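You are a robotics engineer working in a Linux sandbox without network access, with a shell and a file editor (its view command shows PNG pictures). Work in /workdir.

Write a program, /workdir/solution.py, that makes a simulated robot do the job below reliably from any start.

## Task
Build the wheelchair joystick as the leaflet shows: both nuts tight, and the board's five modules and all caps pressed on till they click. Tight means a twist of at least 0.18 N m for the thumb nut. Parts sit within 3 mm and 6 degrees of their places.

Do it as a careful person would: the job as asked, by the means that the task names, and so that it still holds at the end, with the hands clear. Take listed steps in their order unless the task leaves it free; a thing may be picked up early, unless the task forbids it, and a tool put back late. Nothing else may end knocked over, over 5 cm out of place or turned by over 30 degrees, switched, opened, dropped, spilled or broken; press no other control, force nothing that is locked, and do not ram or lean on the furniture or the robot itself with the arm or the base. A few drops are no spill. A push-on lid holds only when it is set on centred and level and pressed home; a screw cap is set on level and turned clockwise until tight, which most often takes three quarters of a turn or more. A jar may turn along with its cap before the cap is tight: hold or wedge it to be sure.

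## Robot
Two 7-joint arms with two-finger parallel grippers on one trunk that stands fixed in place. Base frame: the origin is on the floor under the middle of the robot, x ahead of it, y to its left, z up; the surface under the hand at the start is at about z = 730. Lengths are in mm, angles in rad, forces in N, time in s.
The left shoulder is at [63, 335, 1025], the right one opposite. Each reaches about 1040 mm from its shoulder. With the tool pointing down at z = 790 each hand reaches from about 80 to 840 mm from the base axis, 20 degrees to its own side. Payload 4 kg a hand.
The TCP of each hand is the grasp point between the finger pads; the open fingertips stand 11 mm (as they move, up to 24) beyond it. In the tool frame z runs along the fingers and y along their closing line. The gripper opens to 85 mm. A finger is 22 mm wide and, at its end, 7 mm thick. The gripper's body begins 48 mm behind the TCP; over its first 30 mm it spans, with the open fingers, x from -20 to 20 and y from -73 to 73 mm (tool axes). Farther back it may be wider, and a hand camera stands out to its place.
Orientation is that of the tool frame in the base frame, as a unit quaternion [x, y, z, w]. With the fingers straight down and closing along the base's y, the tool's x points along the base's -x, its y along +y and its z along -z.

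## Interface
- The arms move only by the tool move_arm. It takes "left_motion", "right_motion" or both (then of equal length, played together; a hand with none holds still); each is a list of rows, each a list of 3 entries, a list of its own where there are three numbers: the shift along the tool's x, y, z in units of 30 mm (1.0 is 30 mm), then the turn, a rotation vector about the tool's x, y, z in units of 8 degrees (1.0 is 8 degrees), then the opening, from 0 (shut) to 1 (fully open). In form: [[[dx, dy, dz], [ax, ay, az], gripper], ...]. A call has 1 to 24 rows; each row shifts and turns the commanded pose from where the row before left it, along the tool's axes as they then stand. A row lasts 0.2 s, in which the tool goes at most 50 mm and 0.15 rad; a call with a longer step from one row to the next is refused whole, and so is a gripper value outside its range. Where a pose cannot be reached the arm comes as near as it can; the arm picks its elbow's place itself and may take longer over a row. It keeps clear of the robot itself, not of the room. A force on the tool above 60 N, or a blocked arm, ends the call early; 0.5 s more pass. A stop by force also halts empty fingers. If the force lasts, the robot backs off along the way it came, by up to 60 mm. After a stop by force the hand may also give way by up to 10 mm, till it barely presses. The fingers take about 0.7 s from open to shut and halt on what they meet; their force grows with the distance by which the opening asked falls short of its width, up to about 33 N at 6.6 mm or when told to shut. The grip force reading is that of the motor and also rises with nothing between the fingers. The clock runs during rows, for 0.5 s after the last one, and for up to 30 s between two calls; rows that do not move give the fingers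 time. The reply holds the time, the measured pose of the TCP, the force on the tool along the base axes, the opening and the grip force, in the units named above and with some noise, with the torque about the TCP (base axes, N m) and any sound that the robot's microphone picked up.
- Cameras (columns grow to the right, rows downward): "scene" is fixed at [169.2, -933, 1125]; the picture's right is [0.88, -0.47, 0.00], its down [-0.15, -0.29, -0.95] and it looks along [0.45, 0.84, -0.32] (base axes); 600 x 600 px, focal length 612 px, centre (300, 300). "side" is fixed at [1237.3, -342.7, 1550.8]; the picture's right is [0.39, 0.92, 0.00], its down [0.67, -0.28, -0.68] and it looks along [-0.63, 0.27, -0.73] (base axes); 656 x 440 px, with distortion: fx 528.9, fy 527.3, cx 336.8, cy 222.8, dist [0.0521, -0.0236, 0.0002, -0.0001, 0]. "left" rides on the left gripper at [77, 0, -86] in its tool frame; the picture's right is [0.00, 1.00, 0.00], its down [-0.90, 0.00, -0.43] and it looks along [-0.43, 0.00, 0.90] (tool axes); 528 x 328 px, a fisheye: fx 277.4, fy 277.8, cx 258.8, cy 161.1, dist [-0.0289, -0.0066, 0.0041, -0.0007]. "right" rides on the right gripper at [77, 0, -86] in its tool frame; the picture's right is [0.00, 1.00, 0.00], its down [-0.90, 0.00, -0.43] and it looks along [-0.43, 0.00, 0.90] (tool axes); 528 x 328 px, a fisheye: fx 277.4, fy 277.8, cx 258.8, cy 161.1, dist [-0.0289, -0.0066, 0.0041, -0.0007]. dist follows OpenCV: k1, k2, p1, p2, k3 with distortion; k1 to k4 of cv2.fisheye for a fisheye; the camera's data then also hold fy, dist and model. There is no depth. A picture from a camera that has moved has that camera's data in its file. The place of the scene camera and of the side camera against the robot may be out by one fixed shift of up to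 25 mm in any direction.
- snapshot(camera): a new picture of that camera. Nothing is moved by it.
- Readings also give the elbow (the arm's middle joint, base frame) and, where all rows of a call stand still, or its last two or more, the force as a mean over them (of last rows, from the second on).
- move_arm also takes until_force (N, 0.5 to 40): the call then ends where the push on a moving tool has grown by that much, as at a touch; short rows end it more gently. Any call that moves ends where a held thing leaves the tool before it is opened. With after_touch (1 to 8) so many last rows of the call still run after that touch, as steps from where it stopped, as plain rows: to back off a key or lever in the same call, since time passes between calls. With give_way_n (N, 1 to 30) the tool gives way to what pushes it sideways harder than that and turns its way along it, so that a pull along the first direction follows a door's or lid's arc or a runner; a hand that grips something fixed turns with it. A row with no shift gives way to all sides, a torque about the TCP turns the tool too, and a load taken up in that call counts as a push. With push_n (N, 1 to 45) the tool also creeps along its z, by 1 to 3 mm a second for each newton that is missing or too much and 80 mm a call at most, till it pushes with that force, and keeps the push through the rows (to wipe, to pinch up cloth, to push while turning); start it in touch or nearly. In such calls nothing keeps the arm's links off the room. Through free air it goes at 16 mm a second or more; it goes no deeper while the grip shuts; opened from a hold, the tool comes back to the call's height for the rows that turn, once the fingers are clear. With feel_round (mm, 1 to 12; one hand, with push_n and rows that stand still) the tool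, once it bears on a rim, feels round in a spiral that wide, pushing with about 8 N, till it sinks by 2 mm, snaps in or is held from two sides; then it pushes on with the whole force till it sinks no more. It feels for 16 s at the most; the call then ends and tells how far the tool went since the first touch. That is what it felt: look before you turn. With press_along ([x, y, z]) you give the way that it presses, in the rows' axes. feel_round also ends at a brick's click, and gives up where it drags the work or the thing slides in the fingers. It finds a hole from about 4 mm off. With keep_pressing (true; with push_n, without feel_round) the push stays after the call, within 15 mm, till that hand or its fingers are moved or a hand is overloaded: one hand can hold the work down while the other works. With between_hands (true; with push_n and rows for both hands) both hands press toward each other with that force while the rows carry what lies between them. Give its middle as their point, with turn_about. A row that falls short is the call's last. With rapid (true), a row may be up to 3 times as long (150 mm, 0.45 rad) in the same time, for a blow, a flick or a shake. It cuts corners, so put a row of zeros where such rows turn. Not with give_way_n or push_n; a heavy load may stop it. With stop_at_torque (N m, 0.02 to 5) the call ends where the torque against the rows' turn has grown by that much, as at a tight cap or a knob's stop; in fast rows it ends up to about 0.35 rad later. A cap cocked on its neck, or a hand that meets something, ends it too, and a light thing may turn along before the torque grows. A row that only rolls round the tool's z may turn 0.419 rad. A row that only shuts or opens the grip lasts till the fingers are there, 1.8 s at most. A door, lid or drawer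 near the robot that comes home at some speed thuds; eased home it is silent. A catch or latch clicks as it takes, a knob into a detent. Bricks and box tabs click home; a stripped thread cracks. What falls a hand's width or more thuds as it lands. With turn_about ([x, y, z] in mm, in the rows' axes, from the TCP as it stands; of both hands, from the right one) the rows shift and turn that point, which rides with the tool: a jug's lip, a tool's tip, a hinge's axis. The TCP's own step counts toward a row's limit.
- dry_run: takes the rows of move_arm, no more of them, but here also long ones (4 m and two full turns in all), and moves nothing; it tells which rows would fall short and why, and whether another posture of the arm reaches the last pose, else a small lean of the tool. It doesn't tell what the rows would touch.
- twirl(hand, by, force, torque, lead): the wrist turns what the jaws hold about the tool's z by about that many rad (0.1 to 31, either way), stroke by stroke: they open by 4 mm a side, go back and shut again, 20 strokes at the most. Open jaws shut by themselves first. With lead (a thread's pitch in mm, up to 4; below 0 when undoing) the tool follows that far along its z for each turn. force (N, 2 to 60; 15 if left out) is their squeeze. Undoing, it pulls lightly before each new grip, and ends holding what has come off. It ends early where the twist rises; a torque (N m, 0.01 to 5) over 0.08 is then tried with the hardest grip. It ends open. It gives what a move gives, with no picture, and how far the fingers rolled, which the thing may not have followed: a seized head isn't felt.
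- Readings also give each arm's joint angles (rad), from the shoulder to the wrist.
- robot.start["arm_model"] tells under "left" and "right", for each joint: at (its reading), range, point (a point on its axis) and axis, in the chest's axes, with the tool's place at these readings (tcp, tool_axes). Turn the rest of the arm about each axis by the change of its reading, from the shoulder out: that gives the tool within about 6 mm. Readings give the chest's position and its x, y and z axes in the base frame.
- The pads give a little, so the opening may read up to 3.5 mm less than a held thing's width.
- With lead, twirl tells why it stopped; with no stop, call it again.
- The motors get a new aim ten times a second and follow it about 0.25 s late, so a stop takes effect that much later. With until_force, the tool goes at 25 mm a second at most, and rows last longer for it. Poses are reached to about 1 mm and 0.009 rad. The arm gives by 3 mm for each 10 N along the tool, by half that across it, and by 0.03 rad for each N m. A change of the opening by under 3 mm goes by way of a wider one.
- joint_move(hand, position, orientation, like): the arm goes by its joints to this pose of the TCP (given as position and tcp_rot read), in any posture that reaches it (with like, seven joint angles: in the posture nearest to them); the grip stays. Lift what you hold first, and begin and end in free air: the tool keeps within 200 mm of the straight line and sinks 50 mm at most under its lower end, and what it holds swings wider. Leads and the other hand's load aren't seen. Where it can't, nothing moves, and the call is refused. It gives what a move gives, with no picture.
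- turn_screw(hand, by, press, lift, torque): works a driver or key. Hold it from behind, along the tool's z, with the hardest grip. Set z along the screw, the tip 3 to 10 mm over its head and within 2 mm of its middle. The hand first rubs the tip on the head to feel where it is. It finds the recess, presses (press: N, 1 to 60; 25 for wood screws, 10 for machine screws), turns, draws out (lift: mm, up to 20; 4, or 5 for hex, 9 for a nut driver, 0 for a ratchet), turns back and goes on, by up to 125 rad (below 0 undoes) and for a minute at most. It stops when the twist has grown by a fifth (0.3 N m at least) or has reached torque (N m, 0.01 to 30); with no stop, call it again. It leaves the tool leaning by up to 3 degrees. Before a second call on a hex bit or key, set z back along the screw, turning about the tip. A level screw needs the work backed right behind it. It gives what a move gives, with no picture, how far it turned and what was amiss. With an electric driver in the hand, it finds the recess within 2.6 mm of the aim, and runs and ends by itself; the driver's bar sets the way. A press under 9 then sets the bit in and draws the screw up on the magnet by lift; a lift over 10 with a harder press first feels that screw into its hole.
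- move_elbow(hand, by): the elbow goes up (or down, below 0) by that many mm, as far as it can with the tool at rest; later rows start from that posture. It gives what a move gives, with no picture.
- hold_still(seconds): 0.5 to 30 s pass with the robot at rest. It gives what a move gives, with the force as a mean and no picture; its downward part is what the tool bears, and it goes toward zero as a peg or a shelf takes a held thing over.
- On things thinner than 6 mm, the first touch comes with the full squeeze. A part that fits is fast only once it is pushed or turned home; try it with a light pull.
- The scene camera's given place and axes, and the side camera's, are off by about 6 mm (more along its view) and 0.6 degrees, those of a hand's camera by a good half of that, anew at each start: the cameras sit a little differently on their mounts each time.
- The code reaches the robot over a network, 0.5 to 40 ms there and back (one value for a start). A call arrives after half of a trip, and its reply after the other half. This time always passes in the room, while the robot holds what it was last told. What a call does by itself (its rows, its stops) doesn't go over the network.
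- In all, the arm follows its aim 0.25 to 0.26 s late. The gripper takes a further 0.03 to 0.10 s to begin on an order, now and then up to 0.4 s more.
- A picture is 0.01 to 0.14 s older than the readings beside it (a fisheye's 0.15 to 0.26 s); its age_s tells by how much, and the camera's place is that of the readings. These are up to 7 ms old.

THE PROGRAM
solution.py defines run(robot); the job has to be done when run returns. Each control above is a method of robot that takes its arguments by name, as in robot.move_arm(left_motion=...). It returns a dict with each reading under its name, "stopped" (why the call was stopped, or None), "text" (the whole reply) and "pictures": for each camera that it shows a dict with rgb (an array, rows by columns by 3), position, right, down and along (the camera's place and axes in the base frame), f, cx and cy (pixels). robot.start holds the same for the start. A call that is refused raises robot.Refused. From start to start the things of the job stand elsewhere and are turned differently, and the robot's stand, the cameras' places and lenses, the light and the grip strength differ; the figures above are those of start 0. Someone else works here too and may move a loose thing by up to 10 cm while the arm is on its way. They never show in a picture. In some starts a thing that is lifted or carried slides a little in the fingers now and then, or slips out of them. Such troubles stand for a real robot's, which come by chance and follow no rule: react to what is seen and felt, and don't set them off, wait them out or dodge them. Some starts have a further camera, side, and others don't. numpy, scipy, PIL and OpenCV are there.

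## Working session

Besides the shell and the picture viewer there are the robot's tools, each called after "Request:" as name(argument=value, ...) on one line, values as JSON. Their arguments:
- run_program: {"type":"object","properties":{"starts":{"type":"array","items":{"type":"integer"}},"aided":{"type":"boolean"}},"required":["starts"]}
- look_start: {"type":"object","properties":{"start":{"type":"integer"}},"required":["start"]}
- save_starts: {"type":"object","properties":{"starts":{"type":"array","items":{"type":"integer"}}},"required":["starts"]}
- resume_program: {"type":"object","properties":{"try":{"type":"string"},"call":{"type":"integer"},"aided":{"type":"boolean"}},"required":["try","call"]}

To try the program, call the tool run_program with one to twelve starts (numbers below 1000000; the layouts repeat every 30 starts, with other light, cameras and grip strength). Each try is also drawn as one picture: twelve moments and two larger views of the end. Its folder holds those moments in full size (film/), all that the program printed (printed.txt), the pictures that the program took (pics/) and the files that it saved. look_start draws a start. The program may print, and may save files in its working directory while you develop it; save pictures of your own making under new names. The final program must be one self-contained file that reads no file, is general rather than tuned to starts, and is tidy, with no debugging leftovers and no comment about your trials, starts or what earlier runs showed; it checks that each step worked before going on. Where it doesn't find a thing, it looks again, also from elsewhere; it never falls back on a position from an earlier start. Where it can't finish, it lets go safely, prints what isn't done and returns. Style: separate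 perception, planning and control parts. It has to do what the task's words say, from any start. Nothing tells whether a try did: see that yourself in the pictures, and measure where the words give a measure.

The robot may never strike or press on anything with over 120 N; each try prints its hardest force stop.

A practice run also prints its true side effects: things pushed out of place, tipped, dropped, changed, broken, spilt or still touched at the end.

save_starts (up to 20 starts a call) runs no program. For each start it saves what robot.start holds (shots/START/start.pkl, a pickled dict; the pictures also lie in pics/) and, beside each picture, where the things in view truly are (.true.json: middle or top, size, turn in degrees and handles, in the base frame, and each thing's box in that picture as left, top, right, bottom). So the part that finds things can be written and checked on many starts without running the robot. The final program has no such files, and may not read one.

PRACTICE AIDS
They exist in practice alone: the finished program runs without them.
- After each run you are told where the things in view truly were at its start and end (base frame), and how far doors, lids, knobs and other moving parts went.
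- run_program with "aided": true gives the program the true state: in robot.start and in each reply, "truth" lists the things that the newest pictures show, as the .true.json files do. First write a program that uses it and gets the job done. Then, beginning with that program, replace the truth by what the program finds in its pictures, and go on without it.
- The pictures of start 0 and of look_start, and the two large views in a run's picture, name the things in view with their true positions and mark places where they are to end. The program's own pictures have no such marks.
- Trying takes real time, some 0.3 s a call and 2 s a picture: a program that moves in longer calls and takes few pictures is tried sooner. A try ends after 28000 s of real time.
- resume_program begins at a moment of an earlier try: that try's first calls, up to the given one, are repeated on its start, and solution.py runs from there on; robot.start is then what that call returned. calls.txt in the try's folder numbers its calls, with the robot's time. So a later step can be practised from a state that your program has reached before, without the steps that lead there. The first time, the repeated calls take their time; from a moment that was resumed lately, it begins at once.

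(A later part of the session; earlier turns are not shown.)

```bash
cd /workdir && export OMP_NUM_THREADS=1 OPENBLAS_NUM_THREADS=1; for r in 016_start4 017_start4; do echo == $r; grep -h "XX " runs/$r/log.txt | cut -c1-200; done; sed -n 70,90p src/20_parts.py; sed -n 95,175p src/50_plan.py; sed -n '/development logging/,$p' runs/017_start4/solution.py | tail -50
```

```text
== 016_start4
XX stopped yaw 94.0 g0 w33.6
XX gripped yaw 94.0 g24 w25.7
XX slow T0.07 yaw 90.0 g23 w25.7
XX slow T0.09 yaw 87.0 g24 w25.7
XX slow T0.09 yaw 85.0 g24 w26.0
XX slow T0.07 yaw 84.0 g24 w26.0
XX slow T0.04 yaw 84.0 g24 w26.0
XX slow T0.01 yaw 84.0 g24 w25.5
XX slow T-0.00 yaw 84.0 g24 w25.2
XX slow T0.13 yaw 84.0 g24 w25.2
XX slow T0.09 yaw 82.0 g24 w25.2
XX open yaw 82.0 g0 w33.6
XX twirl 0.20 ['fingers rolled: 0.035', 'strokes: 2', 'stopped: the twist at the wrist rose to the torque asked for'] yaw 80.0 g0 w38.1
XX twirl 0.25 ['fingers rolled: 0.035', 'strokes: 2', 'stopped: the twist at the wrist rose to the torque asked for'] yaw 80.0 g0 w38.5
XX fast 1.2 T0.23 yaw 79.0 g24 w25.2
XX open yaw 79.0 g0 w33.6
XX fast 1.2 T0.09 yaw 79.0 g24 w25.0
XX open yaw 79.0 g0 w33.7
XX fast 2.4 T0.15 yaw 78.0 g24 w26.0
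XX open yaw 78.0 g0 w32.6
XX stopped yaw 31.0 g0 w33.9
XX twirl 0.20 ['fingers rolled: 0.017', 'strokes: 2', 'stopped: the twist at the wrist rose to the torque asked for'] yaw 27.0 g0 w38.4
XX twirl 0.25 ['fingers rolled: 0.192', 'strokes: 2', 'stopped: the twist at the wrist rose to the torque asked for'] yaw 24.0 g0 w38.9
XX fast 1.2 T-0.17 yaw 24.0 g24 w25.1
XX open yaw 24.0 g0 w33.8
XX fast 1.2 T-0.15 yaw 23.0 g24 w25.1
XX open yaw 23.0 g0 w33.7
XX gripped yaw 23.0 g24 w26.0
XX slow T-0.03 yaw 23.0 g24 w25.6
XX slow T-0.06 yaw 23.0 g24 w25.2
XX slow T0.09 yaw 23.0 g24 w25.2
XX slow T0.21 yaw 23.0 g24 w25.6
XX slow T0.08 yaw 23.0 g24 w25.6
XX slow T0.12 yaw 23.0 g24 w25.8
XX slow T0.07 yaw 23.0 g24 w25.8
XX slow T-0.03 yaw 23.0 g24 w25.8
XX slow T-0.05 yaw 23.0 g23 w25.9
XX open yaw 23.0 g0 w33.5
XX fast 1.2 T-0.05 yaw 23.0 g24 w25.1
XX open yaw 23.0 g0 w33.5
== 017_start4
XX stopped yaw 76.0
XX fast yaw 56.0
XX fast yaw 56.0
XX medium yaw 55.0
XX rapid yaw 54.0
XX jerks yaw 54.0
XX flying yaw 53.0
XX high yaw 53.0
XX offset 4 0 yaw 53.0
XX offset 0 2 yaw 52.0
XX lean yaw 52.0
XX top 25 T0.18 yaw 52.0
XX top 40 T0.33 yaw 52.0
XX stopped yaw 16.0
XX fast yaw 3.0
XX fast yaw 3.0
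XX offset 0 2 yaw 3.0
XX offset -4 0 yaw 4.0
XX flying yaw 2.0
XX lean yaw 2.0
XX high yaw 1.0
XX rapid yaw 0.0
XX jerks yaw 1.0
XX fast yaw 0.0
XX fast yaw -1.0
XX top 30 T0.26 yaw -1.0
    heights = 0, profile[-1][1]
    shape = Shape().turned(0, 0, [(holes[0], heights[0]), *profile, (holes[1], heights[1])], colour)
    for radius, height in zip(holes, heights):
        if radius:
            shape.spot(0, 0, radius, height, hole_colour)
    return shape


def nut_shape():
    shape = Shape().turned(0, 0, [(4.7, 0), (12.7, 0), (12.7, 13.6), (7, 13.6)], BLACK)
    shape.turned(0, 0, [(7, 13.6), (4.7, 13.6)], BRASS)
    return shape.spot(0, 0, 4.7, 13.6, HOLE).spot(0, 0, 4.7, 0, (95, 70, 25))


def rest_shape():
    """The wooden rest on which the circuit board lies at first."""
    shape = Shape().box(span(67), span(12), (0, 7), WOOD)
    for x in (-39, 39):
        shape.box(span(11, x), span(70), (0, 14), WOOD)
    return shape



@dataclass
class Stop:
    """A pose of the tool at which a part is gripped or let go, with the opening of the fingers there."""
    cost: float
    tool: np.ndarray
    opening: float
    place: np.ndarray               # the pose of the part there
    stroke: float = 0.0             # how far the tool has room to turn clockwise from there, at a nut


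@dataclass
class Transfer:
    """A way to move a part: to its seat if there is no spot, else to that spot on the table."""
    part: Part
    hand: str
    pick: Stop
    hold: np.ndarray                # the part in the tool frame
    width: float
    spot: Stop = None


def holds_of(part, floor, pitch=0.0, to_seat=True):
    """The ways to hold an upright part that stands at that height: its pose in the tool frame, width and cost."""
    sine = math.sin(pitch)
    usable = [grip for grip in part.grips if floor + grip.height > TABLE and not (grip.y and to_seat)]
    for (rank, grip), flip in itertools.product(enumerate(usable), (0, math.pi)):
        if flip and not (part.period or grip.x):
            continue
        tips = pose(grip.x, grip.y, grip.height + 11 * abs(sine), grip.yaw + flip) @ pose(-11 * sine * math.cos(pitch))
        yield inverse(backed(tips @ tilted(pitch) @ DOWNWARD, finger_tip(grip.width))), grip.width, 2 * rank


def stops_at(hand, poses, hold, width, obstacles, back):
    """The usable stops for a part at any of the poses, the cheapest first."""
    stops = []
    for T in poses:
        cost, opening = working_cost(hand, T @ inverse(hold), width, obstacles, back)
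        if cost < NO_WAY:
            stops.append(Stop(cost, T @ inverse(hold), opening, T))
    return sorted(stops, key=lambda stop: stop.cost)


def seat_stops(scene, hand, part, hold, width):
    """The stops at the seat of a part, from which it can also be lifted clear of the assembly."""
    seat = scene.base.pose @ part.seat
    over_stick = abs(part.seat[0, 3] - STICK_X) < part.shape.high[0]
    back = max(LOOK_BACK, over_stick * (scene.base.shape.high[2] + 16 - part.seat[2, 3]))
    if not part.thread:
        return stops_at(hand, part.equivalents(seat), hold, width, scene.shapes(part), back)
    centred, _, _ = next(holds_of(part, TABLE))
    first, stroke = plan_stroke(scene, hand, shifted(seat @ inverse(centred), NUT_RISE * UP), width + NUT_SPARE)
    stops = stops_at(hand, [pose(*seat[:3, 3], yaw_of(first @ hold))], hold, width, scene.shapes(part), back)
    return [replace(stop, opening=width + NUT_SPARE, stroke=stroke) for stop in stops if stroke > 0.6]


def cheapest_pair(hand, picks, places):
    """The cost of the best pick and place, counting the turn of the wrist between them, and the pick."""
    rolls = [[roll_of(hand, stop.tool) for stop in stops] for stops in (picks, places)]
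    return min(((pick.cost + place.cost + 0.15 * abs(a - b), pick) for pick, a in zip(picks, rolls[0])
                for place, b in zip(places, rolls[1])), key=lambda pair: pair[0], default=(NO_WAY, None))


def plan_transfer(scene, part, handicaps):
    """How to take a part to its seat, or else what to move first so that this can be done; None if nothing helps.

    handicaps tells for each hand what its use adds to the cost.
    """
    if part.perched:
        return plan_salvage(scene, part, handicaps) or plan_clearing(scene, part, handicaps)
    if not seats_in_reach(scene.base.pose, 705):
        return plan_base_move(scene, handicaps)
    if lean_of(part.pose) > 0.3:
        return plan_righting(scene, part, handicaps) or plan_clearing(scene, part, handicaps)
    obstacles = scene.shapes(part)

    @lru_cache
    def seatings(floor):
        return [(hand, hold, width, cost, places) for hand in HANDS for hold, width, cost in holds_of(part, floor)
                if (places := seat_stops(scene, hand, part, hold, width))]
        log('XX %s yaw %s' % (tag, t[0]['yaw'] if t else None))
    def back(w=wide, to=None):
        arm.turn(roll_of(arm.hand, arm.pose) - roll_of(arm.hand, first) or 0.01, w, rest=1); arm.move([first if to is None else to], 5, rest=1)
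    a = min(stroke, 2.4)
    def rows(step, n): return [arm.row(turn=(0, 0, step))] * n
    def fast():
        for i in range(3): arm.turn(a, 0); back()
        yaw('fast')
    def medium():
        for i in range(2): arm.set_opening(0); arm.play(rows(0.15, int(a / 0.15))); back()
        yaw('medium')
    def rapid():
        for i in range(3): arm.set_opening(0); arm.play(rows(0.45, int(a / 0.45)), rapid=True); back()
        yaw('rapid')
    def flying():
        for i in range(4):
            back(wide + 12); arm.opening = 0; arm.play(rows(0.3 + 0.03 * i, int(a / 0.41))); back()
        yaw('flying')
    def jerks():
        arm.set_opening(0); arm.play((rows(0.2, 1) + [arm.row()]) * int(a / 0.2)); back(); yaw('jerks')
    def offset(dx, dy):
        for i in range(2):
            back(wide + 4, first @ pose(dx, dy)); arm.set_opening(0); arm.play(rows(0.3, 4)); back(wide + 4)
        yaw('offset %d %d' % (dx, dy))
    def high():
        for i in range(2): back(wide, shifted(first, UP * 6)); arm.turn(a, 0); back()
        yaw('high')
    def lean():
        for i in range(2): arm.set_opening(0); arm.play([arm.row(turn=(0.03, 0, 0))] + rows(0.3, 4)); back()
        yaw('lean')
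    def top(push):
        up = shifted(first, UP * 16); back(wide, up); arm.set_opening(11, 2); arm.advance(shifted(up, -UP * 10), 2, 3)
        arm.play([arm.row()] * 3 + rows(0.15, 6), push_n=push); T = arm.reading('wrist_torque')[2]; arm.move([shifted(arm.pose, UP * 15)], 5); back(wide, up); back(); yaw('top %d T%.2f' % (push, T))
    yaw('stopped'); fast(); fast()
    for f in ([medium, rapid, jerks, flying, high, lambda: offset(4, 0), lambda: offset(0, 2), lean, lambda: top(25), lambda: top(40)] if not second else
              [lambda: offset(0, 2), lambda: offset(-4, 0), flying, lean, high, rapid, jerks, fast, fast, lambda: top(30)]):
        try: f()
        except Setback as e: log('XX setback', e)
    return True
Job.tighten = _tighten
def _build(self):
    x = _S.get('lane') or self.arm.pose[0, 3]
    self.survey(); b = self.scene.base.pose
    near = lambda x, y: math.dist(b[:2, 3], (x, y)) < 12
    if near(583, -76):
        for n in ('cover', 'first thumb nut', 'second thumb nut'): self.install(self.scene.part(n))
    elif near(506, -24): _lane_topple(self, [('red cap', 1), ('fuse', 1), ('stick unit', 1), ('blue cap', 2), ('relay', 2)])
    elif near(543, -17): _lane_topple(self, [('first thumb nut', 1), ('radio module', 1), ('handle cap', 2), ('buzzer', 2), ('display', 1)])
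    else: _lane_topple(self, [('centring cone', 2), ('second thumb nut', 2), ('fuse', 2), ('display', 2), ('radio module', 2)])
Job.build = _build
```

```bash
cd /workdir && grep -n "stroke\|twist" runs/019_start73/log.txt | cut -c1-220 | sed -n 1,220p
```

```text
332:   > plan_stroke 3.30 cpu 0.3
335:#234 t462 r fit.screw_down.stroke.turn.<genexpr> r10 stop_at_torque=0.1 p[506.6 -89.2 806.8] e[-0.9 1.4 1.0] y2.60 w25.7 F[-3.5 -0.2 -0.1] Tz0.02  
336:#235 t465 r fit.screw_down.stroke.turn.<genexpr> r10  p[508.2 -91.1 806.9] e[0.7 -0.5 1.1] y-0.38 w33.2 F[-0.2 0.2 -0.7] Tz0.01  
337:#236 t469 r fit.screw_down.stroke.turn.<genexpr> r10 stop_at_torque=0.1 p[507.2 -90.5 806.7] e[-0.3 0.1 0.9] y2.60 w25.8 F[-1.6 -1.3 0.8] Tz0.01  
338:#237 t472 r fit.screw_down.stroke.turn.<genexpr> r10  p[507.3 -89.4 806.8] e[-0.2 1.2 1.0] y-0.37 w33.5 F[0.3 0.5 -1.3] Tz0.04  
339:#238 t476 r fit.screw_down.stroke.turn.<genexpr> r10 stop_at_torque=0.1 p[508.6 -90.0 805.9] e[1.1 0.6 0.1] y2.60 w24.9 F[0.1 1.5 0.1] Tz-0.03  
340:#239 t479 r fit.screw_down.stroke.turn.<genexpr> r10  p[507.9 -90.4 806.7] e[0.4 0.2 0.9] y-0.38 w33.8 F[-0.6 1.0 -0.1] Tz0.00  
341:#240 t483 r fit.screw_down.stroke.turn.<genexpr> r10 stop_at_torque=0.1 p[507.5 -90.8 806.4] e[-0.0 -0.2 0.6] y2.60 w26.2 F[-0.6 -2.5 -0.6] Tz-0.03  
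342:#241 t487 r fit.screw_down.stroke.turn.<genexpr> r10  p[507.8 -90.6 807.1] e[0.3 0.0 1.3] y-0.39 w32.9 F[0.3 -0.6 0.4] Tz-0.02  
343:#242 t490 r fit.screw_down.stroke.turn.<genexpr> r10 stop_at_torque=0.1 p[507.0 -90.4 806.6] e[-0.5 0.2 0.8] y2.59 w26.0 F[-1.9 1.5 -0.7] Tz-0.01  
344:#243 t494 r fit.screw_down.stroke.turn.<genexpr> r10  p[507.5 -91.3 807.6] e[-0.0 -0.7 1.8] y-0.38 w32.6 F[-0.5 0.0 -0.5] Tz0.00  
345:#244 t497 r fit.screw_down.stroke.turn.<genexpr> r10 stop_at_torque=0.1 p[506.2 -90.7 806.6] e[-1.3 -0.1 0.8] y2.60 w25.2 F[-1.1 -1.3 -0.3] Tz-0.01  
346:#245 t501 r fit.screw_down.stroke.turn.<genexpr> r10  p[507.2 -90.6 807.0] e[-0.3 0.0 1.2] y-0.37 w33.5 F[0.8 0.1 -0.2] Tz0.00  
347:#246 t504 r fit.screw_down.stroke.turn.<genexpr> r10 stop_at_torque=0.1 p[508.0 -91.0 806.6] e[0.5 -0.4 0.8] y2.60 w25.2 F[-0.3 -1.1 -0.9] Tz0.00  
348:#247 t509 r fit.screw_down.stroke.turn.<genexpr> r10  p[506.9 -90.1 807.4] e[-0.6 0.5 1.6] y-0.38 w33.7 F[-0.2 -0.3 0.0] Tz0.00  
349:#248 t512 r fit.screw_down.stroke.turn.<genexpr> r10 stop_at_torque=0.1 p[506.9 -91.1 806.3] e[-0.6 -0.5 0.5] y2.60 w26.0 F[-0.5 -2.4 0.2] Tz-0.02  
350:#249 t516 r fit.screw_down.stroke.turn.<genexpr> r10  p[508.5 -89.9 807.4] e[1.0 0.7 1.6] y-0.38 w32.8 F[0.0 0.6 -0.2] Tz0.00  
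351:#250 t519 r fit.screw_down.stroke.turn.<genexpr> r10 stop_at_torque=0.1 p[507.8 -90.2 806.2] e[0.3 0.4 0.4] y2.60 w26.2 F[0.1 -3.2 0.3] Tz0.00  
352:#251 t522 r fit.screw_down.stroke.turn.<genexpr> r10  p[508.3 -89.7 807.5] e[0.8 0.9 1.7] y-0.38 w32.7 F[-0.3 0.5 -0.4] Tz0.00  
353:#252 t526 r fit.screw_down.stroke.turn.<genexpr> r10 stop_at_torque=0.1 p[508.5 -91.8 806.4] e[1.0 -1.2 0.6] y2.59 w25.1 F[-0.4 -3.1 0.3] Tz-0.01  
354:#253 t529 r fit.screw_down.stroke.turn.<genexpr> r10  p[507.8 -90.1 807.1] e[0.3 0.5 1.3] y-0.37 w33.5 F[-0.1 0.8 -0.7] Tz0.01  
355:#254 t533 r fit.screw_down.stroke.turn.<genexpr> r10 stop_at_torque=0.1 p[508.5 -91.2 806.0] e[1.0 -0.6 0.2] y2.60 w25.1 F[0.2 -3.4 -0.5] Tz0.00  
356:#255 t537 r fit.screw_down.stroke.turn.<genexpr> r10  p[508.7 -90.5 807.1] e[1.2 0.1 1.3] y-0.37 w33.7 F[0.0 0.8 0.1] Tz-0.01  
357:#256 t539 r fit.screw_down.stroke.turn.<genexpr> r10 stop_at_torque=0.1 p[508.1 -90.6 806.3] e[0.6 0.0 0.5] y-2.10 w25.0 F[-1.1 -0.8 -0.5] Tz-0.09 STOP stopped in row 7 (right hand): the torque grew by the amount ask
358:#257 t541 r fit.screw_down.stroke.turn.<genexpr> r6  p[508.6 -90.8 806.5] e[1.1 -0.2 0.7] y-0.38 w33.7 F[0.2 -0.4 0.4] Tz-0.01  
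359:#258 t544 r fit.screw_down.tighten.stroke.turn.<genexpr> r7  p[508.0 -90.6 806.5] e[0.5 0.0 0.7] y-2.79 w25.2 F[0.2 0.1 0.5] Tz0.04  
360:#259 t547 r fit.screw_down.tighten.stroke.turn.<genexpr> r7  p[508.4 -90.3 806.5] e[0.9 0.3 0.7] y-0.38 w33.6 F[-0.1 0.3 0.3] Tz0.00  
361:#260 t549 r fit.screw_down.tighten.stroke.turn.<genexpr> r7  p[508.3 -90.6 806.8] e[0.8 0.0 1.0] y-2.78 w25.3 F[-0.4 -1.0 1.7] Tz-0.01  
362:#261 t552 r fit.screw_down.tighten.stroke.turn.<genexpr> r7  p[509.6 -90.1 806.9] e[2.1 0.5 1.1] y-0.38 w33.6 F[0.1 -0.2 -0.4] Tz0.03  
363:#262 t554 r fit.screw_down.tighten.stroke.turn.<genexpr> r7  p[507.7 -90.5 806.6] e[0.2 0.1 0.8] y-2.79 w25.0 F[-1.2 -0.9 0.5] Tz-0.04  
364:#263 t557 r fit.screw_down.tighten.stroke.turn.<genexpr> r7  p[508.5 -90.3 806.8] e[1.0 0.3 1.0] y-0.38 w33.4 F[0.2 -0.2 -0.2] Tz-0.02  
365:#264 t560 r fit.screw_down.tighten.stroke.turn.<genexpr> r7  p[508.3 -90.2 806.6] e[0.8 0.4 0.8] y-2.78 w25.7 F[-0.1 -0.6 0.3] Tz-0.04  
366:#265 t562 r fit.screw_down.tighten.stroke.turn.<genexpr> r7  p[508.3 -90.4 807.2] e[0.8 0.2 1.4] y-0.38 w34.0 F[-0.7 0.5 0.0] Tz-0.03  
367:#266 t565 r fit.screw_down.tighten.stroke.turn.<genexpr> r7  p[508.0 -90.2 807.3] e[0.5 0.4 1.5] y-2.79 w25.5 F[-0.5 0.3 0.7] Tz-0.06  
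368:#267 t568 r fit.screw_down.tighten.stroke.turn.<genexpr> r7  p[508.0 -90.3 806.4] e[0.5 0.3 0.6] y-0.38 w33.6 F[-0.5 -0.3 -0.7] Tz0.01  
369:#268 t571 r fit.screw_down.tighten.stroke.turn.<genexpr> r7  p[508.2 -90.5 806.9] e[0.7 0.1 1.1] y-2.78 w25.6 F[-0.8 1.2 0.2] Tz-0.11  
370:#269 t573 r fit.screw_down.tighten.stroke.turn.<genexpr> r7  p[508.4 -90.9 806.8] e[0.9 -0.3 1.0] y-0.39 w33.6 F[0.2 -0.9 -0.9] Tz0.00  
371:#270 t576 r fit.screw_down.tighten.stroke.turn.<genexpr> r7  p[508.3 -90.3 806.6] e[0.8 0.3 0.8] y-2.80 w25.5 F[0.3 0.1 0.7] Tz-0.03  
372:#271 t579 r fit.screw_down.tighten.stroke.turn.<genexpr> r7  p[508.2 -90.4 806.2] e[0.7 0.2 0.4] y-0.37 w33.7 F[0.5 0.2 0.3] Tz-0.02  
373:#272 t581 r fit.screw_down.tighten.stroke.turn.<genexpr> r7  p[508.0 -90.4 806.5] e[0.5 0.2 0.7] y-2.78 w25.6 F[-0.6 -1.3 0.2] Tz0.04  
374:#273 t585 r fit.screw_down.tighten.stroke.turn.<genexpr> r7  p[507.4 -89.8 806.0] e[-0.1 0.8 0.2] y-0.38 w33.8 F[-0.1 0.4 0.1] Tz0.00  
375:#274 t587 r fit.screw_down.tighten.stroke.turn.<genexpr> r7  p[508.1 -90.3 806.6] e[0.6 0.3 0.8] y-2.78 w25.5 F[1.1 -1.9 0.4] Tz-0.03  
376:#275 t590 r fit.screw_down.tighten.stroke.turn.<genexpr> r7  p[508.3 -90.1 807.0] e[0.8 0.5 1.2] y-0.38 w32.9 F[-0.1 0.1 0.0] Tz0.01  
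377:#276 t593 r fit.screw_down.tighten.stroke.turn.<genexpr> r7  p[507.5 -90.4 806.5] e[-0.0 0.2 0.7] y-2.79 w25.5 F[0.4 -1.0 0.8] Tz0.01  
378:#277 t596 r fit.screw_down.tighten.stroke.turn.<genexpr> r7  p[507.5 -90.6 806.1] e[-0.0 0.0 0.3] y-0.38 w33.6 F[-0.1 0.1 -0.4] Tz0.01  
379:#278 t598 r fit.screw_down.tighten.stroke.turn.<genexpr> r7  p[508.0 -90.3 806.7] e[0.5 0.3 0.9] y-2.79 w25.3 F[-0.3 -0.5 0.4] Tz-0.02  
380:#279 t601 r fit.screw_down.tighten.stroke.turn.<genexpr> r7  p[507.8 -90.5 806.8] e[0.3 0.1 1.0] y-0.38 w32.8 F[1.2 -0.9 0.0] Tz-0.02  
381:#280 t603 r fit.screw_down.tighten.stroke.turn.<genexpr> r7  p[508.3 -90.1 806.4] e[0.8 0.5 0.6] y-2.79 w25.3 F[1.1 0.8 2.0] Tz0.01  
382:#281 t606 r fit.screw_down.tighten.stroke.turn.<genexpr> r7  p[507.9 -89.8 806.0] e[0.4 0.8 0.2] y-0.38 w32.8 F[-0.5 -0.2 0.8] Tz0.03  
383:#282 t624 r fit.screw_down.tighten.meets_twist r0 hand=right by=1.2 force=60 torque=0.2 lead=1.25 p[506.1 -91.2 806.8] e[-1.4 -0.6 1.0] y-1.69 w39.2 F[-0.1 0.2 -0.4] Tz-0.02  
385:#284 t628 r fit.screw_down.stroke.turn.<genexpr> r10 stop_at_torque=0.1 p[506.9 -92.0 805.5] e[-0.6 -1.4 -0.3] y-0.39 w25.5 F[-0.4 -0.5 -0.4] Tz-0.02 STOP stopped in row 2 (right hand): the torque grew by the amount 
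386:#285 t629 r fit.screw_down.stroke.turn.<genexpr> r2  p[506.9 -92.0 805.6] e[-0.6 -1.4 -0.2] y-0.38 w33.4 F[-0.1 0.3 -0.6] Tz0.04  
387:#286 t631 r fit.screw_down.tighten.stroke.turn.<genexpr> r7  p[507.5 -90.6 806.7] e[-0.0 0.0 0.9] y-2.78 w25.5 F[-2.8 2.3 -0.5] Tz0.05  
388:#287 t634 r fit.screw_down.tighten.stroke.turn.<genexpr> r7  p[507.0 -91.7 805.9] e[-0.5 -1.1 0.1] y-0.39 w33.0 F[-1.0 0.9 0.2] Tz-0.01  
389:#288 t637 r fit.screw_down.tighten.stroke.turn.<genexpr> r7  p[507.4 -90.6 806.6] e[-0.1 0.0 0.8] y-2.79 w25.6 F[-1.8 -0.1 0.8] Tz0.02  
390:#289 t639 r fit.screw_down.tighten.stroke.turn.<genexpr> r7  p[507.6 -92.8 805.4] e[0.1 -2.2 -0.4] y-0.38 w33.0 F[-0.2 0.4 0.4] Tz0.04  
391:#290 t642 r fit.screw_down.tighten.stroke.turn.<genexpr> r7  p[507.0 -91.1 806.2] e[-0.5 -0.5 0.4] y-2.79 w25.5 F[-1.8 1.8 0.3] Tz-0.01  
392:#291 t644 r fit.screw_down.tighten.stroke.turn.<genexpr> r7  p[506.8 -92.4 806.0] e[-0.7 -1.8 0.2] y-0.38 w32.8 F[0.2 -0.2 0.7] Tz0.00  
393:#292 t647 r fit.screw_down.tighten.stroke.turn.<genexpr> r7  p[506.9 -91.2 806.9] e[-0.6 -0.6 1.1] y-2.78 w25.5 F[-2.1 0.2 0.2] Tz0.08  
394:#293 t650 r fit.screw_down.tighten.stroke.turn.<genexpr> r7  p[507.2 -92.5 806.0] e[-0.3 -1.9 0.2] y-0.38 w32.9 F[-0.5 -0.1 -0.9] Tz0.04  
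395:#294 t653 r fit.screw_down.tighten.stroke.turn.<genexpr> r7  p[506.6 -91.4 806.5] e[-0.9 -0.8 0.7] y-2.78 w25.4 F[-1.2 3.0 1.2] Tz0.01  
396:#295 t657 r fit.screw_down.tighten.stroke.turn.<genexpr> r7  p[506.8 -91.5 805.5] e[-0.7 -0.9 -0.3] y-0.38 w32.8 F[-0.2 1.3 0.3] Tz0.01  
397:#296 t659 r fit.screw_down.tighten.stroke.turn.<genexpr> r7  p[506.6 -91.3 806.4] e[-0.9 -0.7 0.6] y-2.79 w25.6 F[-0.6 -1.4 2.0] Tz-0.01  
398:#297 t662 r fit.screw_down.tighten.stroke.turn.<genexpr> r7  p[507.1 -92.4 806.1] e[-0.4 -1.8 0.3] y-0.38 w32.9 F[0.2 -0.3 0.3] Tz0.00  
399:#298 t665 r fit.screw_down.tighten.stroke.turn.<genexpr> r7  p[507.1 -91.2 806.0] e[-0.4 -0.6 0.2] y-2.78 w25.6 F[-0.2 3.3 1.2] Tz-0.10  
400:#299 t669 r fit.screw_down.tighten.stroke.turn.<genexpr> r7  p[507.1 -92.2 805.4] e[-0.4 -1.6 -0.4] y-0.39 w33.0 F[-1.0 0.3 0.6] Tz-0.01  
401:#300 t672 r fit.screw_down.tighten.stroke.turn.<genexpr> r7  p[506.5 -91.2 806.3] e[-1.0 -0.6 0.5] y-2.79 w25.4 F[-1.5 -1.2 2.0] Tz0.02  
402:#301 t674 r fit.screw_down.tighten.stroke.turn.<genexpr> r7  p[507.3 -91.1 805.9] e[-0.2 -0.5 0.1] y-0.38 w32.9 F[-0.8 0.3 0.1] Tz0.02  
403:#302 t677 r fit.screw_down.tighten.stroke.turn.<genexpr> r7  p[507.1 -91.1 805.9] e[-0.4 -0.5 0.1] y-2.78 w25.7 F[-1.5 -0.5 0.6] Tz-0.05  
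404:#303 t680 r fit.screw_down.tighten.stroke.turn.<genexpr> r7  p[507.0 -91.6 805.6] e[-0.5 -1.0 -0.2] y-0.38 w32.8 F[-0.4 0.3 -0.4] Tz-0.01  
405:#304 t682 r fit.screw_down.tighten.stroke.turn.<genexpr> r7  p[507.3 -91.0 806.4] e[-0.2 -0.4 0.6] y-2.78 w25.5 F[-2.5 -0.8 1.6] Tz0.06  
406:#305 t685 r fit.screw_down.tighten.stroke.turn.<genexpr> r7  p[506.7 -92.1 805.8] e[-0.8 -1.5 0.0] y-0.38 w32.9 F[-0.1 -0.7 -0.5] Tz0.03  
407:#306 t688 r fit.screw_down.tighten.stroke.turn.<genexpr> r7  p[507.4 -91.0 806.1] e[-0.1 -0.4 0.3] y-2.78 w26.1 F[-1.2 0.0 2.1] Tz0.02  
408:#307 t691 r fit.screw_down.tighten.stroke.turn.<genexpr> r7  p[506.7 -92.4 806.2] e[-0.8 -1.8 0.4] y-0.38 w32.8 F[-1.0 -0.5 -0.8] Tz-0.01  
409:#308 t693 r fit.screw_down.tighten.stroke.turn.<genexpr> r7  p[507.6 -91.1 806.5] e[0.1 -0.5 0.7] y-2.78 w26.3 F[0.7 1.1 2.0] Tz0.02  
410:#309 t696 r fit.screw_down.tighten.stroke.turn.<genexpr> r7  p[507.5 -91.9 805.7] e[-0.0 -1.3 -0.1] y-0.39 w32.8 F[-0.2 0.1 -0.1] Tz-0.02  
411:#310 t704 r fit.screw_down.tighten.meets_twist r0 hand=right by=1.2 force=60 torque=0.2 lead=1.25 p[505.6 -93.3 805.2] e[-1.9 -2.7 -0.6] y-1.59 w39.2 F[0.2 0.0 -0.0] Tz-0.03  
413:#312 t708 r fit.screw_down.stroke.turn.<genexpr> r10 stop_at_torque=0.1 p[506.5 -92.5 805.7] e[-1.0 -1.9 -0.1] y-0.38 w25.2 F[-0.9 0.0 -0.4] Tz0.04 STOP stopped in row 2 (right hand): the torque grew by the amount as
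414:#313 t709 r fit.screw_down.stroke.turn.<genexpr> r2  p[506.5 -92.5 805.8] e[-1.0 -1.9 0.0] y-0.38 w33.6 F[0.3 0.7 0.5] Tz-0.02  
415:#314 t712 r fit.screw_down.tighten.stroke.turn.<genexpr> r7  p[507.7 -91.2 806.2] e[0.2 -0.6 0.4] y-2.78 w25.8 F[-1.9 1.7 0.4] Tz0.03  
416:#315 t714 r fit.screw_down.tighten.stroke.turn.<genexpr> r7  p[507.7 -92.7 805.3] e[0.2 -2.1 -0.5] y-0.38 w32.8 F[0.5 0.4 0.1] Tz-0.02  
417:#316 t717 r fit.screw_down.tighten.stroke.turn.<genexpr> r7  p[507.3 -91.2 806.9] e[-0.2 -0.6 1.1] y-2.78 w26.0 F[0.0 2.0 -0.2] Tz-0.01  
418:#317 t720 r fit.screw_down.tighten.stroke.turn.<genexpr> r7  p[507.2 -92.3 806.9] e[-0.3 -1.7 1.1] y-0.39 w32.8 F[0.5 -0.1 -1.0] Tz0.03  
419:#318 t722 r fit.screw_down.tighten.stroke.turn.<genexpr> r7  p[507.2 -91.6 807.0] e[-0.3 -1.0 1.2] y-2.79 w25.8 F[-1.4 -0.1 1.0] Tz0.06  
420:#319 t725 r fit.screw_down.tighten.stroke.turn.<genexpr> r7  p[506.7 -93.2 806.4] e[-0.8 -2.6 0.6] y-0.37 w32.6 F[0.2 0.3 -0.3] Tz0.00  
421:#320 t727 r fit.screw_down.tighten.stroke.turn.<genexpr> r7  p[507.4 -91.5 806.4] e[-0.1 -0.9 0.6] y-2.78 w26.0 F[-0.9 0.8 1.8] Tz0.05  
422:#321 t730 r fit.screw_down.tighten.stroke.turn.<genexpr> r7  p[507.4 -93.1 806.6] e[-0.1 -2.5 0.8] y-0.38 w33.2 F[-0.1 0.9 0.3] Tz0.03  
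423:#322 t733 r fit.screw_down.tighten.stroke.turn.<genexpr> r7  p[506.3 -91.9 806.9] e[-1.2 -1.3 1.1] y-2.78 w26.1 F[-3.0 1.0 1.2] Tz0.06  
424:#323 t736 r fit.screw_down.tighten.stroke.turn.<genexpr> r7  p[507.7 -92.2 806.1] e[0.2 -1.6 0.3] y-0.38 w33.3 F[-0.1 -0.3 -1.0] Tz0.00  
425:#324 t738 r fit.screw_down.tighten.stroke.turn.<genexpr> r7  p[506.3 -91.8 807.0] e[-1.2 -1.2 1.2] y-2.78 w26.0 F[-1.7 0.2 0.5] Tz0.04  
426:#325 t741 r fit.screw_down.tighten.stroke.turn.<genexpr> r7  p[506.7 -92.7 807.1] e[-0.8 -2.1 1.3] y-0.38 w33.0 F[-0.3 0.7 -0.3] Tz-0.01  
427:#326 t744 r fit.screw_down.tighten.stroke.turn.<genexpr> r7  p[507.0 -91.8 806.6] e[-0.5 -1.2 0.8] y-2.79 w25.7 F[-1.7 1.2 2.1] Tz0.05  
428:#327 t746 r fit.screw_down.tighten.stroke.turn.<genexpr> r7  p[506.7 -92.8 806.6] e[-0.8 -2.2 0.8] y-0.38 w32.9 F[0.5 0.4 0.1] Tz0.01  
429:#328 t749 r fit.screw_down.tighten.stroke.turn.<genexpr> r7  p[506.6 -91.9 806.4] e[-0.9 -1.3 0.6] y-2.78 w26.1 F[-2.1 1.7 1.2] Tz0.00  
430:#329 t751 r fit.screw_down.tighten.stroke.turn.<genexpr> r7  p[507.4 -93.7 806.5] e[-0.1 -3.1 0.7] y-0.38 w33.1 F[0.1 0.0 -0.3] Tz-0.01  
431:#330 t754 r fit.screw_down.tighten.stroke.turn.<genexpr> r7  p[507.9 -91.7 806.6] e[0.4 -1.1 0.8] y-2.78 w25.8 F[0.2 1.7 1.7] Tz0.00  
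432:#331 t757 r fit.screw_down.tighten.stroke.turn.<genexpr> r7  p[507.2 -93.3 806.4] e[-0.3 -2.7 0.6] y-0.39 w33.3 F[-0.4 0.3 -0.9] Tz0.03  
433:#332 t760 r fit.screw_down.tighten.stroke.turn.<genexpr> r7  p[507.0 -92.0 806.9] e[-0.5 -1.4 1.1] y-2.78 w26.1 F[-1.3 0.1 1.4] Tz-0.04  
434:#333 t762 r fit.screw_down.tighten.stroke.turn.<genexpr> r7  p[507.3 -92.6 806.1] e[-0.2 -2.0 0.3] y-0.39 w33.1 F[-1.3 0.7 0.9] Tz-0.02  
435:#334 t765 r fit.screw_down.tighten.stroke.turn.<genexpr> r7  p[507.6 -91.8 806.8] e[0.1 -1.2 1.0] y-2.78 w25.9 F[-1.1 0.4 0.7] Tz0.02  
436:#335 t767 r fit.screw_down.tighten.stroke.turn.<genexpr> r7  p[507.2 -93.5 806.6] e[-0.3 -2.9 0.8] y-0.39 w32.9 F[-0.3 0.7 -0.9] Tz0.00  
437:#336 t770 r fit.screw_down.tighten.stroke.turn.<genexpr> r7  p[507.0 -92.0 806.7] e[-0.5 -1.4 0.9] y-2.78 w26.1 F[-0.3 1.6 -0.7] Tz0.03  
438:#337 t773 r fit.screw_down.tighten.stroke.turn.<genexpr> r7  p[507.2 -92.4 805.8] e[-0.3 -1.8 0.0] y-0.38 w33.1 F[-0.9 -0.2 -0.2] Tz-0.02  
439:#338 t797 r fit.screw_down.tighten.meets_twist r0 hand=right by=1.2 force=60 torque=0.2 lead=1.25 p[504.7 -92.9 805.7] e[-2.8 -2.3 -0.1] y-1.45 w38.4 F[0.2 -0.2 -0.1] Tz0.00 STOP the twist at the wrist rose to the to
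472:   > plan_stroke 1.80 cpu 0.4
475:#363 t849 r fit.screw_down.stroke.turn.<genexpr> r6 stop_at_torque=0.1 p[479.4 108.4 807.3] e[-1.8 0.6 1.0] y-2.37 w25.1 F[-3.3 -0.6 1.7] Tz0.01  
476:#364 t851 r fit.screw_down.stroke.turn.<genexpr> r6  p[481.5 107.6 808.1] e[0.3 -0.2 1.8] y-0.56 w33.3 F[1.0 -0.1 -0.7] Tz0.00  
477:#365 t854 r fit.screw_down.stroke.turn.<genexpr> r6 stop_at_torque=0.1 p[479.6 108.9 806.4] e[-1.6 1.1 0.1] y-2.37 w26.2 F[-3.4 -0.3 -0.8] Tz0.00  
478:#366 t856 r fit.screw_down.stroke.turn.<genexpr> r6  p[481.3 107.6 807.5] e[0.1 -0.2 1.2] y-0.56 w33.8 F[0.2 0.7 -1.0] Tz-0.01  
479:#367 t858 r fit.screw_down.stroke.turn.<genexpr> r6 stop_at_torque=0.1 p[479.2 108.3 806.9] e[-2.0 0.5 0.6] y-2.37 w25.1 F[-3.3 -1.4 0.3] Tz0.06  
480:#368 t860 r fit.screw_down.stroke.turn.<genexpr> r6  p[481.0 108.2 807.5] e[-0.2 0.4 1.2] y-0.57 w33.5 F[-0.2 0.2 -0.3] Tz0.01  
481:#369 t863 r fit.screw_down.stroke.turn.<genexpr> r6 stop_at_torque=0.1 p[479.5 108.4 807.3] e[-1.7 0.6 1.0] y-2.37 w26.0 F[-3.0 -0.2 -0.4] Tz0.03  
482:#370 t865 r fit.screw_down.stroke.turn.<genexpr> r6  p[481.1 108.1 807.7] e[-0.1 0.3 1.4] y-0.56 w34.3 F[-0.8 -0.9 0.9] Tz-0.04  
483:#371 t867 r fit.screw_down.stroke.turn.<genexpr> r6 stop_at_torque=0.1 p[479.7 108.7 807.3] e[-1.5 0.9 1.0] y-2.37 w25.6 F[-1.6 0.4 0.3] Tz0.01  
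484:#372 t870 r fit.screw_down.stroke.turn.<genexpr> r6  p[481.5 107.6 807.8] e[0.3 -0.2 1.5] y-0.57 w33.7 F[-0.8 0.1 0.0] Tz-0.01  
485:#373 t872 r fit.screw_down.stroke.turn.<genexpr> r6 stop_at_torque=0.1 p[479.8 108.3 807.0] e[-1.4 0.5 0.7] y-2.37 w25.2 F[-3.8 -0.1 0.2] Tz0.04  
486:#374 t874 r fit.screw_down.stroke.turn.<genexpr> r6  p[481.3 107.7 807.5] e[0.1 -0.1 1.2] y-0.57 w33.6 F[0.1 -0.3 -0.4] Tz-0.01  
487:#375 t877 r fit.screw_down.stroke.turn.<genexpr> r6 stop_at_torque=0.1 p[479.6 108.8 807.1] e[-1.6 1.0 0.8] y-2.37 w25.5 F[-1.7 0.2 -0.2] Tz0.02  
488:#376 t879 r fit.screw_down.stroke.turn.<genexpr> r6  p[481.6 106.9 807.7] e[0.4 -0.9 1.4] y-0.56 w33.7 F[0.8 0.3 -0.3] Tz-0.04  
489:#377 t881 r fit.screw_down.stroke.turn.<genexpr> r6 stop_at_torque=0.1 p[479.6 108.6 807.0] e[-1.6 0.8 0.7] y-2.37 w25.0 F[-1.7 -0.4 0.4] Tz0.02  
490:#378 t883 r fit.screw_down.stroke.turn.<genexpr> r6  p[481.3 107.9 807.6] e[0.1 0.1 1.3] y-0.57 w33.7 F[-0.8 0.8 0.5] Tz0.05  
491:#379 t886 r fit.screw_down.stroke.turn.<genexpr> r6 stop_at_torque=0.1 p[479.0 108.3 807.2] e[-2.2 0.5 0.9] y-2.38 w26.0 F[-4.0 -1.4 2.6] Tz0.05  
492:#380 t889 r fit.screw_down.stroke.turn.<genexpr> r6  p[481.3 107.3 807.9] e[0.1 -0.5 1.6] y-0.56 w34.1 F[-0.6 0.7 -0.2] Tz-0.02  
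493:#381 t891 r fit.screw_down.stroke.turn.<genexpr> r6 stop_at_torque=0.1 p[479.3 108.4 807.5] e[-1.9 0.6 1.2] y-2.37 w25.4 F[-2.6 -0.2 -0.5] Tz0.03  
494:#382 t894 r fit.screw_down.stroke.turn.<genexpr> r6  p[481.2 107.3 807.9] e[0.0 -0.5 1.6] y-0.57 w33.6 F[1.0 0.5 0.3] Tz-0.03  
495:#383 t896 r fit.screw_down.stroke.turn.<genexpr> r6 stop_at_torque=0.1 p[479.1 108.1 807.8] e[-2.1 0.3 1.5] y-2.37 w26.0 F[-4.3 -2.7 2.0] Tz-0.02  
496:#384 t898 r fit.screw_down.stroke.turn.<genexpr> r6  p[482.0 107.3 807.7] e[0.8 -0.5 1.4] y-0.57 w33.9 F[0.0 -0.9 -0.4] Tz-0.01  
497:#385 t901 r fit.screw_down.stroke.turn.<genexpr> r6 stop_at_torque=0.1 p[479.1 108.0 807.3] e[-2.1 0.2 1.0] y-2.37 w25.5 F[-3.0 -1.8 -0.2] Tz0.02  
498:#386 t904 r fit.screw_down.stroke.turn.<genexpr> r6  p[482.1 107.2 807.5] e[0.9 -0.6 1.2] y-0.57 w33.7 F[-0.5 -0.7 0.6] Tz0.01  
499:#387 t906 r fit.screw_down.stroke.turn.<genexpr> r6 stop_at_torque=0.1 p[479.7 108.5 807.4] e[-1.5 0.7 1.1] y-2.37 w25.2 F[-3.5 -2.7 -0.5] Tz-0.01  
500:#388 t908 r fit.screw_down.stroke.turn.<genexpr> r6  p[481.8 107.3 807.5] e[0.6 -0.5 1.2] y-0.56 w33.6 F[0.3 0.1 -0.9] Tz-0.01  
501:#389 t910 r fit.screw_down.stroke.turn.<genexpr> r6 stop_at_torque=0.1 p[479.4 108.6 806.5] e[-1.8 0.8 0.2] y-2.36 w25.9 F[-1.3 3.1 0.3] Tz0.02  
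502:#390 t913 r fit.screw_down.stroke.turn.<genexpr> r6  p[481.6 107.5 807.6] e[0.4 -0.3 1.3] y-0.57 w33.8 F[0.1 0.3 0.9] Tz0.00  
503:#391 t915 r fit.screw_down.stroke.turn.<genexpr> r6 stop_at_torque=0.1 p[479.0 108.1 806.9] e[-2.2 0.3 0.6] y-2.38 w25.4 F[-2.9 0.0 -0.4] Tz-0.03  
504:#392 t917 r fit.screw_down.stroke.turn.<genexpr> r6  p[481.1 108.3 807.0] e[-0.1 0.5 0.7] y-0.57 w33.7 F[-0.7 0.2 0.0] Tz-0.02  
505:#393 t919 r fit.screw_down.stroke.turn.<genexpr> r6 stop_at_torque=0.1 p[479.4 108.5 807.0] e[-1.8 0.7 0.7] y-2.37 w26.4 F[-1.8 0.2 0.0] Tz-0.05  
506:#394 t922 r fit.screw_down.stroke.turn.<genexpr> r6  p[481.3 107.8 807.9] e[0.1 0.0 1.6] y-0.57 w34.2 F[0.0 -0.2 -0.1] Tz-0.01  
507:#395 t924 r fit.screw_down.stroke.turn.<genexpr> r6 stop_at_torque=0.1 p[479.3 108.2 806.9] e[-1.9 0.4 0.6] y-2.38 w25.1 F[-3.8 -0.6 0.6] Tz0.04  
508:#396 t926 r fit.screw_down.stroke.turn.<genexpr> r6  p[481.6 107.5 807.7] e[0.4 -0.3 1.4] y-0.56 w33.6 F[0.7 0.3 -0.2] Tz0.01  
509:#397 t928 r fit.screw_down.stroke.turn.<genexpr> r6 stop_at_torque=0.1 p[479.5 108.4 806.6] e[-1.7 0.6 0.3] y-2.37 w25.9 F[-0.5 2.3 -0.7] Tz-0.06  
510:#398 t931 r fit.screw_down.stroke.turn.<genexpr> r6  p[481.8 107.2 807.0] e[0.6 -0.6 0.7] y-0.57 w33.9 F[-0.2 0.1 0.7] Tz0.05  
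511:#399 t933 r fit.screw_down.stroke.turn.<genexpr> r6 stop_at_torque=0.1 p[479.7 108.2 806.4] e[-1.5 0.4 0.1] y-2.37 w25.9 F[-3.6 -0.6 0.1] Tz0.00  
512:#400 t936 r fit.screw_down.stroke.turn.<genexpr> r6  p[481.7 107.7 807.3] e[0.5 -0.1 1.0] y-0.57 w33.3 F[-0.3 -0.2 -0.3] Tz-0.02  
513:#401 t938 r fit.screw_down.stroke.turn.<genexpr> r6 stop_at_torque=0.1 p[479.6 108.4 808.0] e[-1.6 0.6 1.7] y-2.37 w25.7 F[-3.4 -0.8 1.5] Tz-0.06  
514:#402 t940 r fit.screw_down.stroke.turn.<genexpr> r6  p[481.9 107.4 807.4] e[0.7 -0.4 1.1] y-0.57 w33.5 F[-0.4 -0.2 0.4] Tz0.02  
515:#403 t943 r fit.screw_down.stroke.turn.<genexpr> r6 stop_at_torque=0.1 p[480.0 108.7 807.4] e[-1.2 0.9 1.1] y-2.34 w25.5 F[0.5 0.8 -0.2] Tz-0.12 STOP stopped in row 6 (right hand): the torque grew by the amount asked
516:#404 t945 r fit.screw_down.stroke.turn.<genexpr> r6  p[480.3 108.4 807.2] e[-0.9 0.6 0.9] y-0.56 w34.0 F[0.8 -0.2 0.0] Tz-0.02  
517:#405 t948 r fit.screw_down.tighten.stroke.turn.<genexpr> r6  p[479.7 108.5 807.7] e[-1.5 0.7 1.4] y-2.36 w25.2 F[-1.1 -0.8 0.9] Tz0.11  
518:#406 t950 r fit.screw_down.tighten.stroke.turn.<genexpr> r6  p[479.7 107.8 807.3] e[-1.5 0.0 1.0] y-0.58 w33.6 F[0.2 0.5 -0.6] Tz-0.01  
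519:#407 t952 r fit.screw_down.tighten.stroke.turn.<genexpr> r6  p[479.7 108.7 807.3] e[-1.5 0.9 1.0] y-2.38 w25.2 F[1.8 -0.3 -0.1] Tz0.12  
520:#408 t955 r fit.screw_down.tighten.stroke.turn.<genexpr> r6  p[479.8 108.9 808.2] e[-1.4 1.1 1.9] y-0.57 w33.5 F[0.0 0.2 0.4] Tz0.02  
521:#409 t958 r fit.screw_down.tighten.stroke.turn.<genexpr> r6  p[479.6 108.8 808.0] e[-1.6 1.0 1.7] y-2.37 w25.3 F[0.9 -0.1 0.1] Tz0.12  
522:#410 t960 r fit.screw_down.tighten.stroke.turn.<genexpr> r6  p[480.0 108.9 807.4] e[-1.2 1.1 1.1] y-0.57 w33.3 F[-0.6 0.0 0.4] Tz0.02  
523:#411 t962 r fit.screw_down.tighten.stroke.turn.<genexpr> r6  p[479.7 108.9 807.3] e[-1.5 1.1 1.0] y-2.37 w25.3 F[-0.8 0.0 0.8] Tz0.15  
524:#412 t964 r fit.screw_down.tighten.stroke.turn.<genexpr> r6  p[480.8 108.9 807.5] e[-0.4 1.1 1.2] y-0.57 w33.6 F[0.3 0.5 0.1] Tz-0.01  
525:#413 t967 r fit.screw_down.tighten.stroke.turn.<genexpr> r6  p[479.2 108.5 807.7] e[-2.0 0.7 1.4] y-2.37 w25.4 F[-1.3 0.1 1.9] Tz0.08  
526:#414 t969 r fit.screw_down.tighten.stroke.turn.<genexpr> r6  p[479.9 108.1 807.3] e[-1.3 0.3 1.0] y-0.58 w33.7 F[-0.3 0.2 -0.1] Tz-0.01  
527:#415 t972 r fit.screw_down.tighten.stroke.turn.<genexpr> r6  p[478.7 108.7 807.6] e[-2.5 0.9 1.3] y-2.38 w25.1 F[-2.7 0.5 2.0] Tz-0.05  
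528:#416 t974 r fit.screw_down.tighten.stroke.turn.<genexpr> r6  p[479.9 107.8 806.2] e[-1.3 0.0 -0.1] y-0.57 w33.6 F[0.1 -1.1 -0.3] Tz-0.01  
529:#417 t977 r fit.screw_down.tighten.stroke.turn.<genexpr> r6  p[479.4 109.0 806.8] e[-1.8 1.2 0.5] y-2.37 w25.3 F[-1.9 0.1 -0.4] Tz0.10  
530:#418 t979 r fit.screw_down.tighten.stroke.turn.<genexpr> r6  p[480.5 107.8 806.8] e[-0.7 0.0 0.5] y-0.57 w33.7 F[0.2 0.7 -0.6] Tz0.00  
531:#419 t981 r fit.screw_down.tighten.stroke.turn.<genexpr> r6  p[479.0 108.5 806.6] e[-2.2 0.7 0.3] y-2.37 w25.2 F[-2.7 0.2 -0.1] Tz0.04  
532:#420 t984 r fit.screw_down.tighten.stroke.turn.<genexpr> r6  p[479.0 108.6 807.7] e[-2.2 0.8 1.4] y-0.58 w33.3 F[-0.1 -0.6 -0.8] Tz0.03  
533:#421 t986 r fit.screw_down.tighten.stroke.turn.<genexpr> r6  p[479.3 108.9 807.8] e[-1.9 1.1 1.5] y-2.38 w25.4 F[-1.5 -0.5 1.4] Tz0.08  
534:#422 t989 r fit.screw_down.tighten.stroke.turn.<genexpr> r6  p[480.3 109.0 807.5] e[-0.9 1.2 1.2] y-0.58 w33.5 F[0.0 -0.1 0.0] Tz-0.01  
535:#423 t991 r fit.screw_down.tighten.stroke.turn.<genexpr> r6  p[479.3 108.6 807.7] e[-1.9 0.8 1.4] y-2.38 w25.4 F[0.4 -0.9 0.3] Tz0.04  
536:#424 t994 r fit.screw_down.tighten.stroke.turn.<genexpr> r6  p[480.4 107.7 807.2] e[-0.8 -0.1 0.9] y-0.57 w33.6 F[-0.9 0.4 -0.8] Tz-0.01  
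537:#425 t997 r fit.screw_down.tighten.stroke.turn.<genexpr> r6  p[479.1 108.9 807.8] e[-2.1 1.1 1.5] y-2.37 w25.2 F[-2.8 2.1 -0.4] Tz-0.12  
538:#426 t999 r fit.screw_down.tighten.stroke.turn.<genexpr> r6  p[480.8 106.8 806.5] e[-0.4 -1.0 0.2] y-0.58 w33.5 F[-1.1 0.8 -1.1] Tz-0.02  
539:#427 t1001 r fit.screw_down.tighten.stroke.turn.<genexpr> r6  p[479.9 108.9 807.0] e[-1.3 1.1 0.7] y-2.38 w25.1 F[-2.2 0.9 -0.5] Tz0.01  
540:#428 t1004 r fit.screw_down.tighten.stroke.turn.<genexpr> r6  p[481.3 106.9 807.8] e[0.1 -0.9 1.5] y-0.57 w33.4 F[0.6 0.1 1.1] Tz0.02  
541:#429 t1018 r fit.screw_down.tighten.meets_twist r0 hand=right by=1.2 force=60 torque=0.2 lead=1.25 p[480.9 108.3 807.0] e[-0.3 0.5 0.7] y-0.87 w39.7 F[-0.0 0.1 0.1] Tz0.02 STOP the twist at the wrist rose to the torq
```

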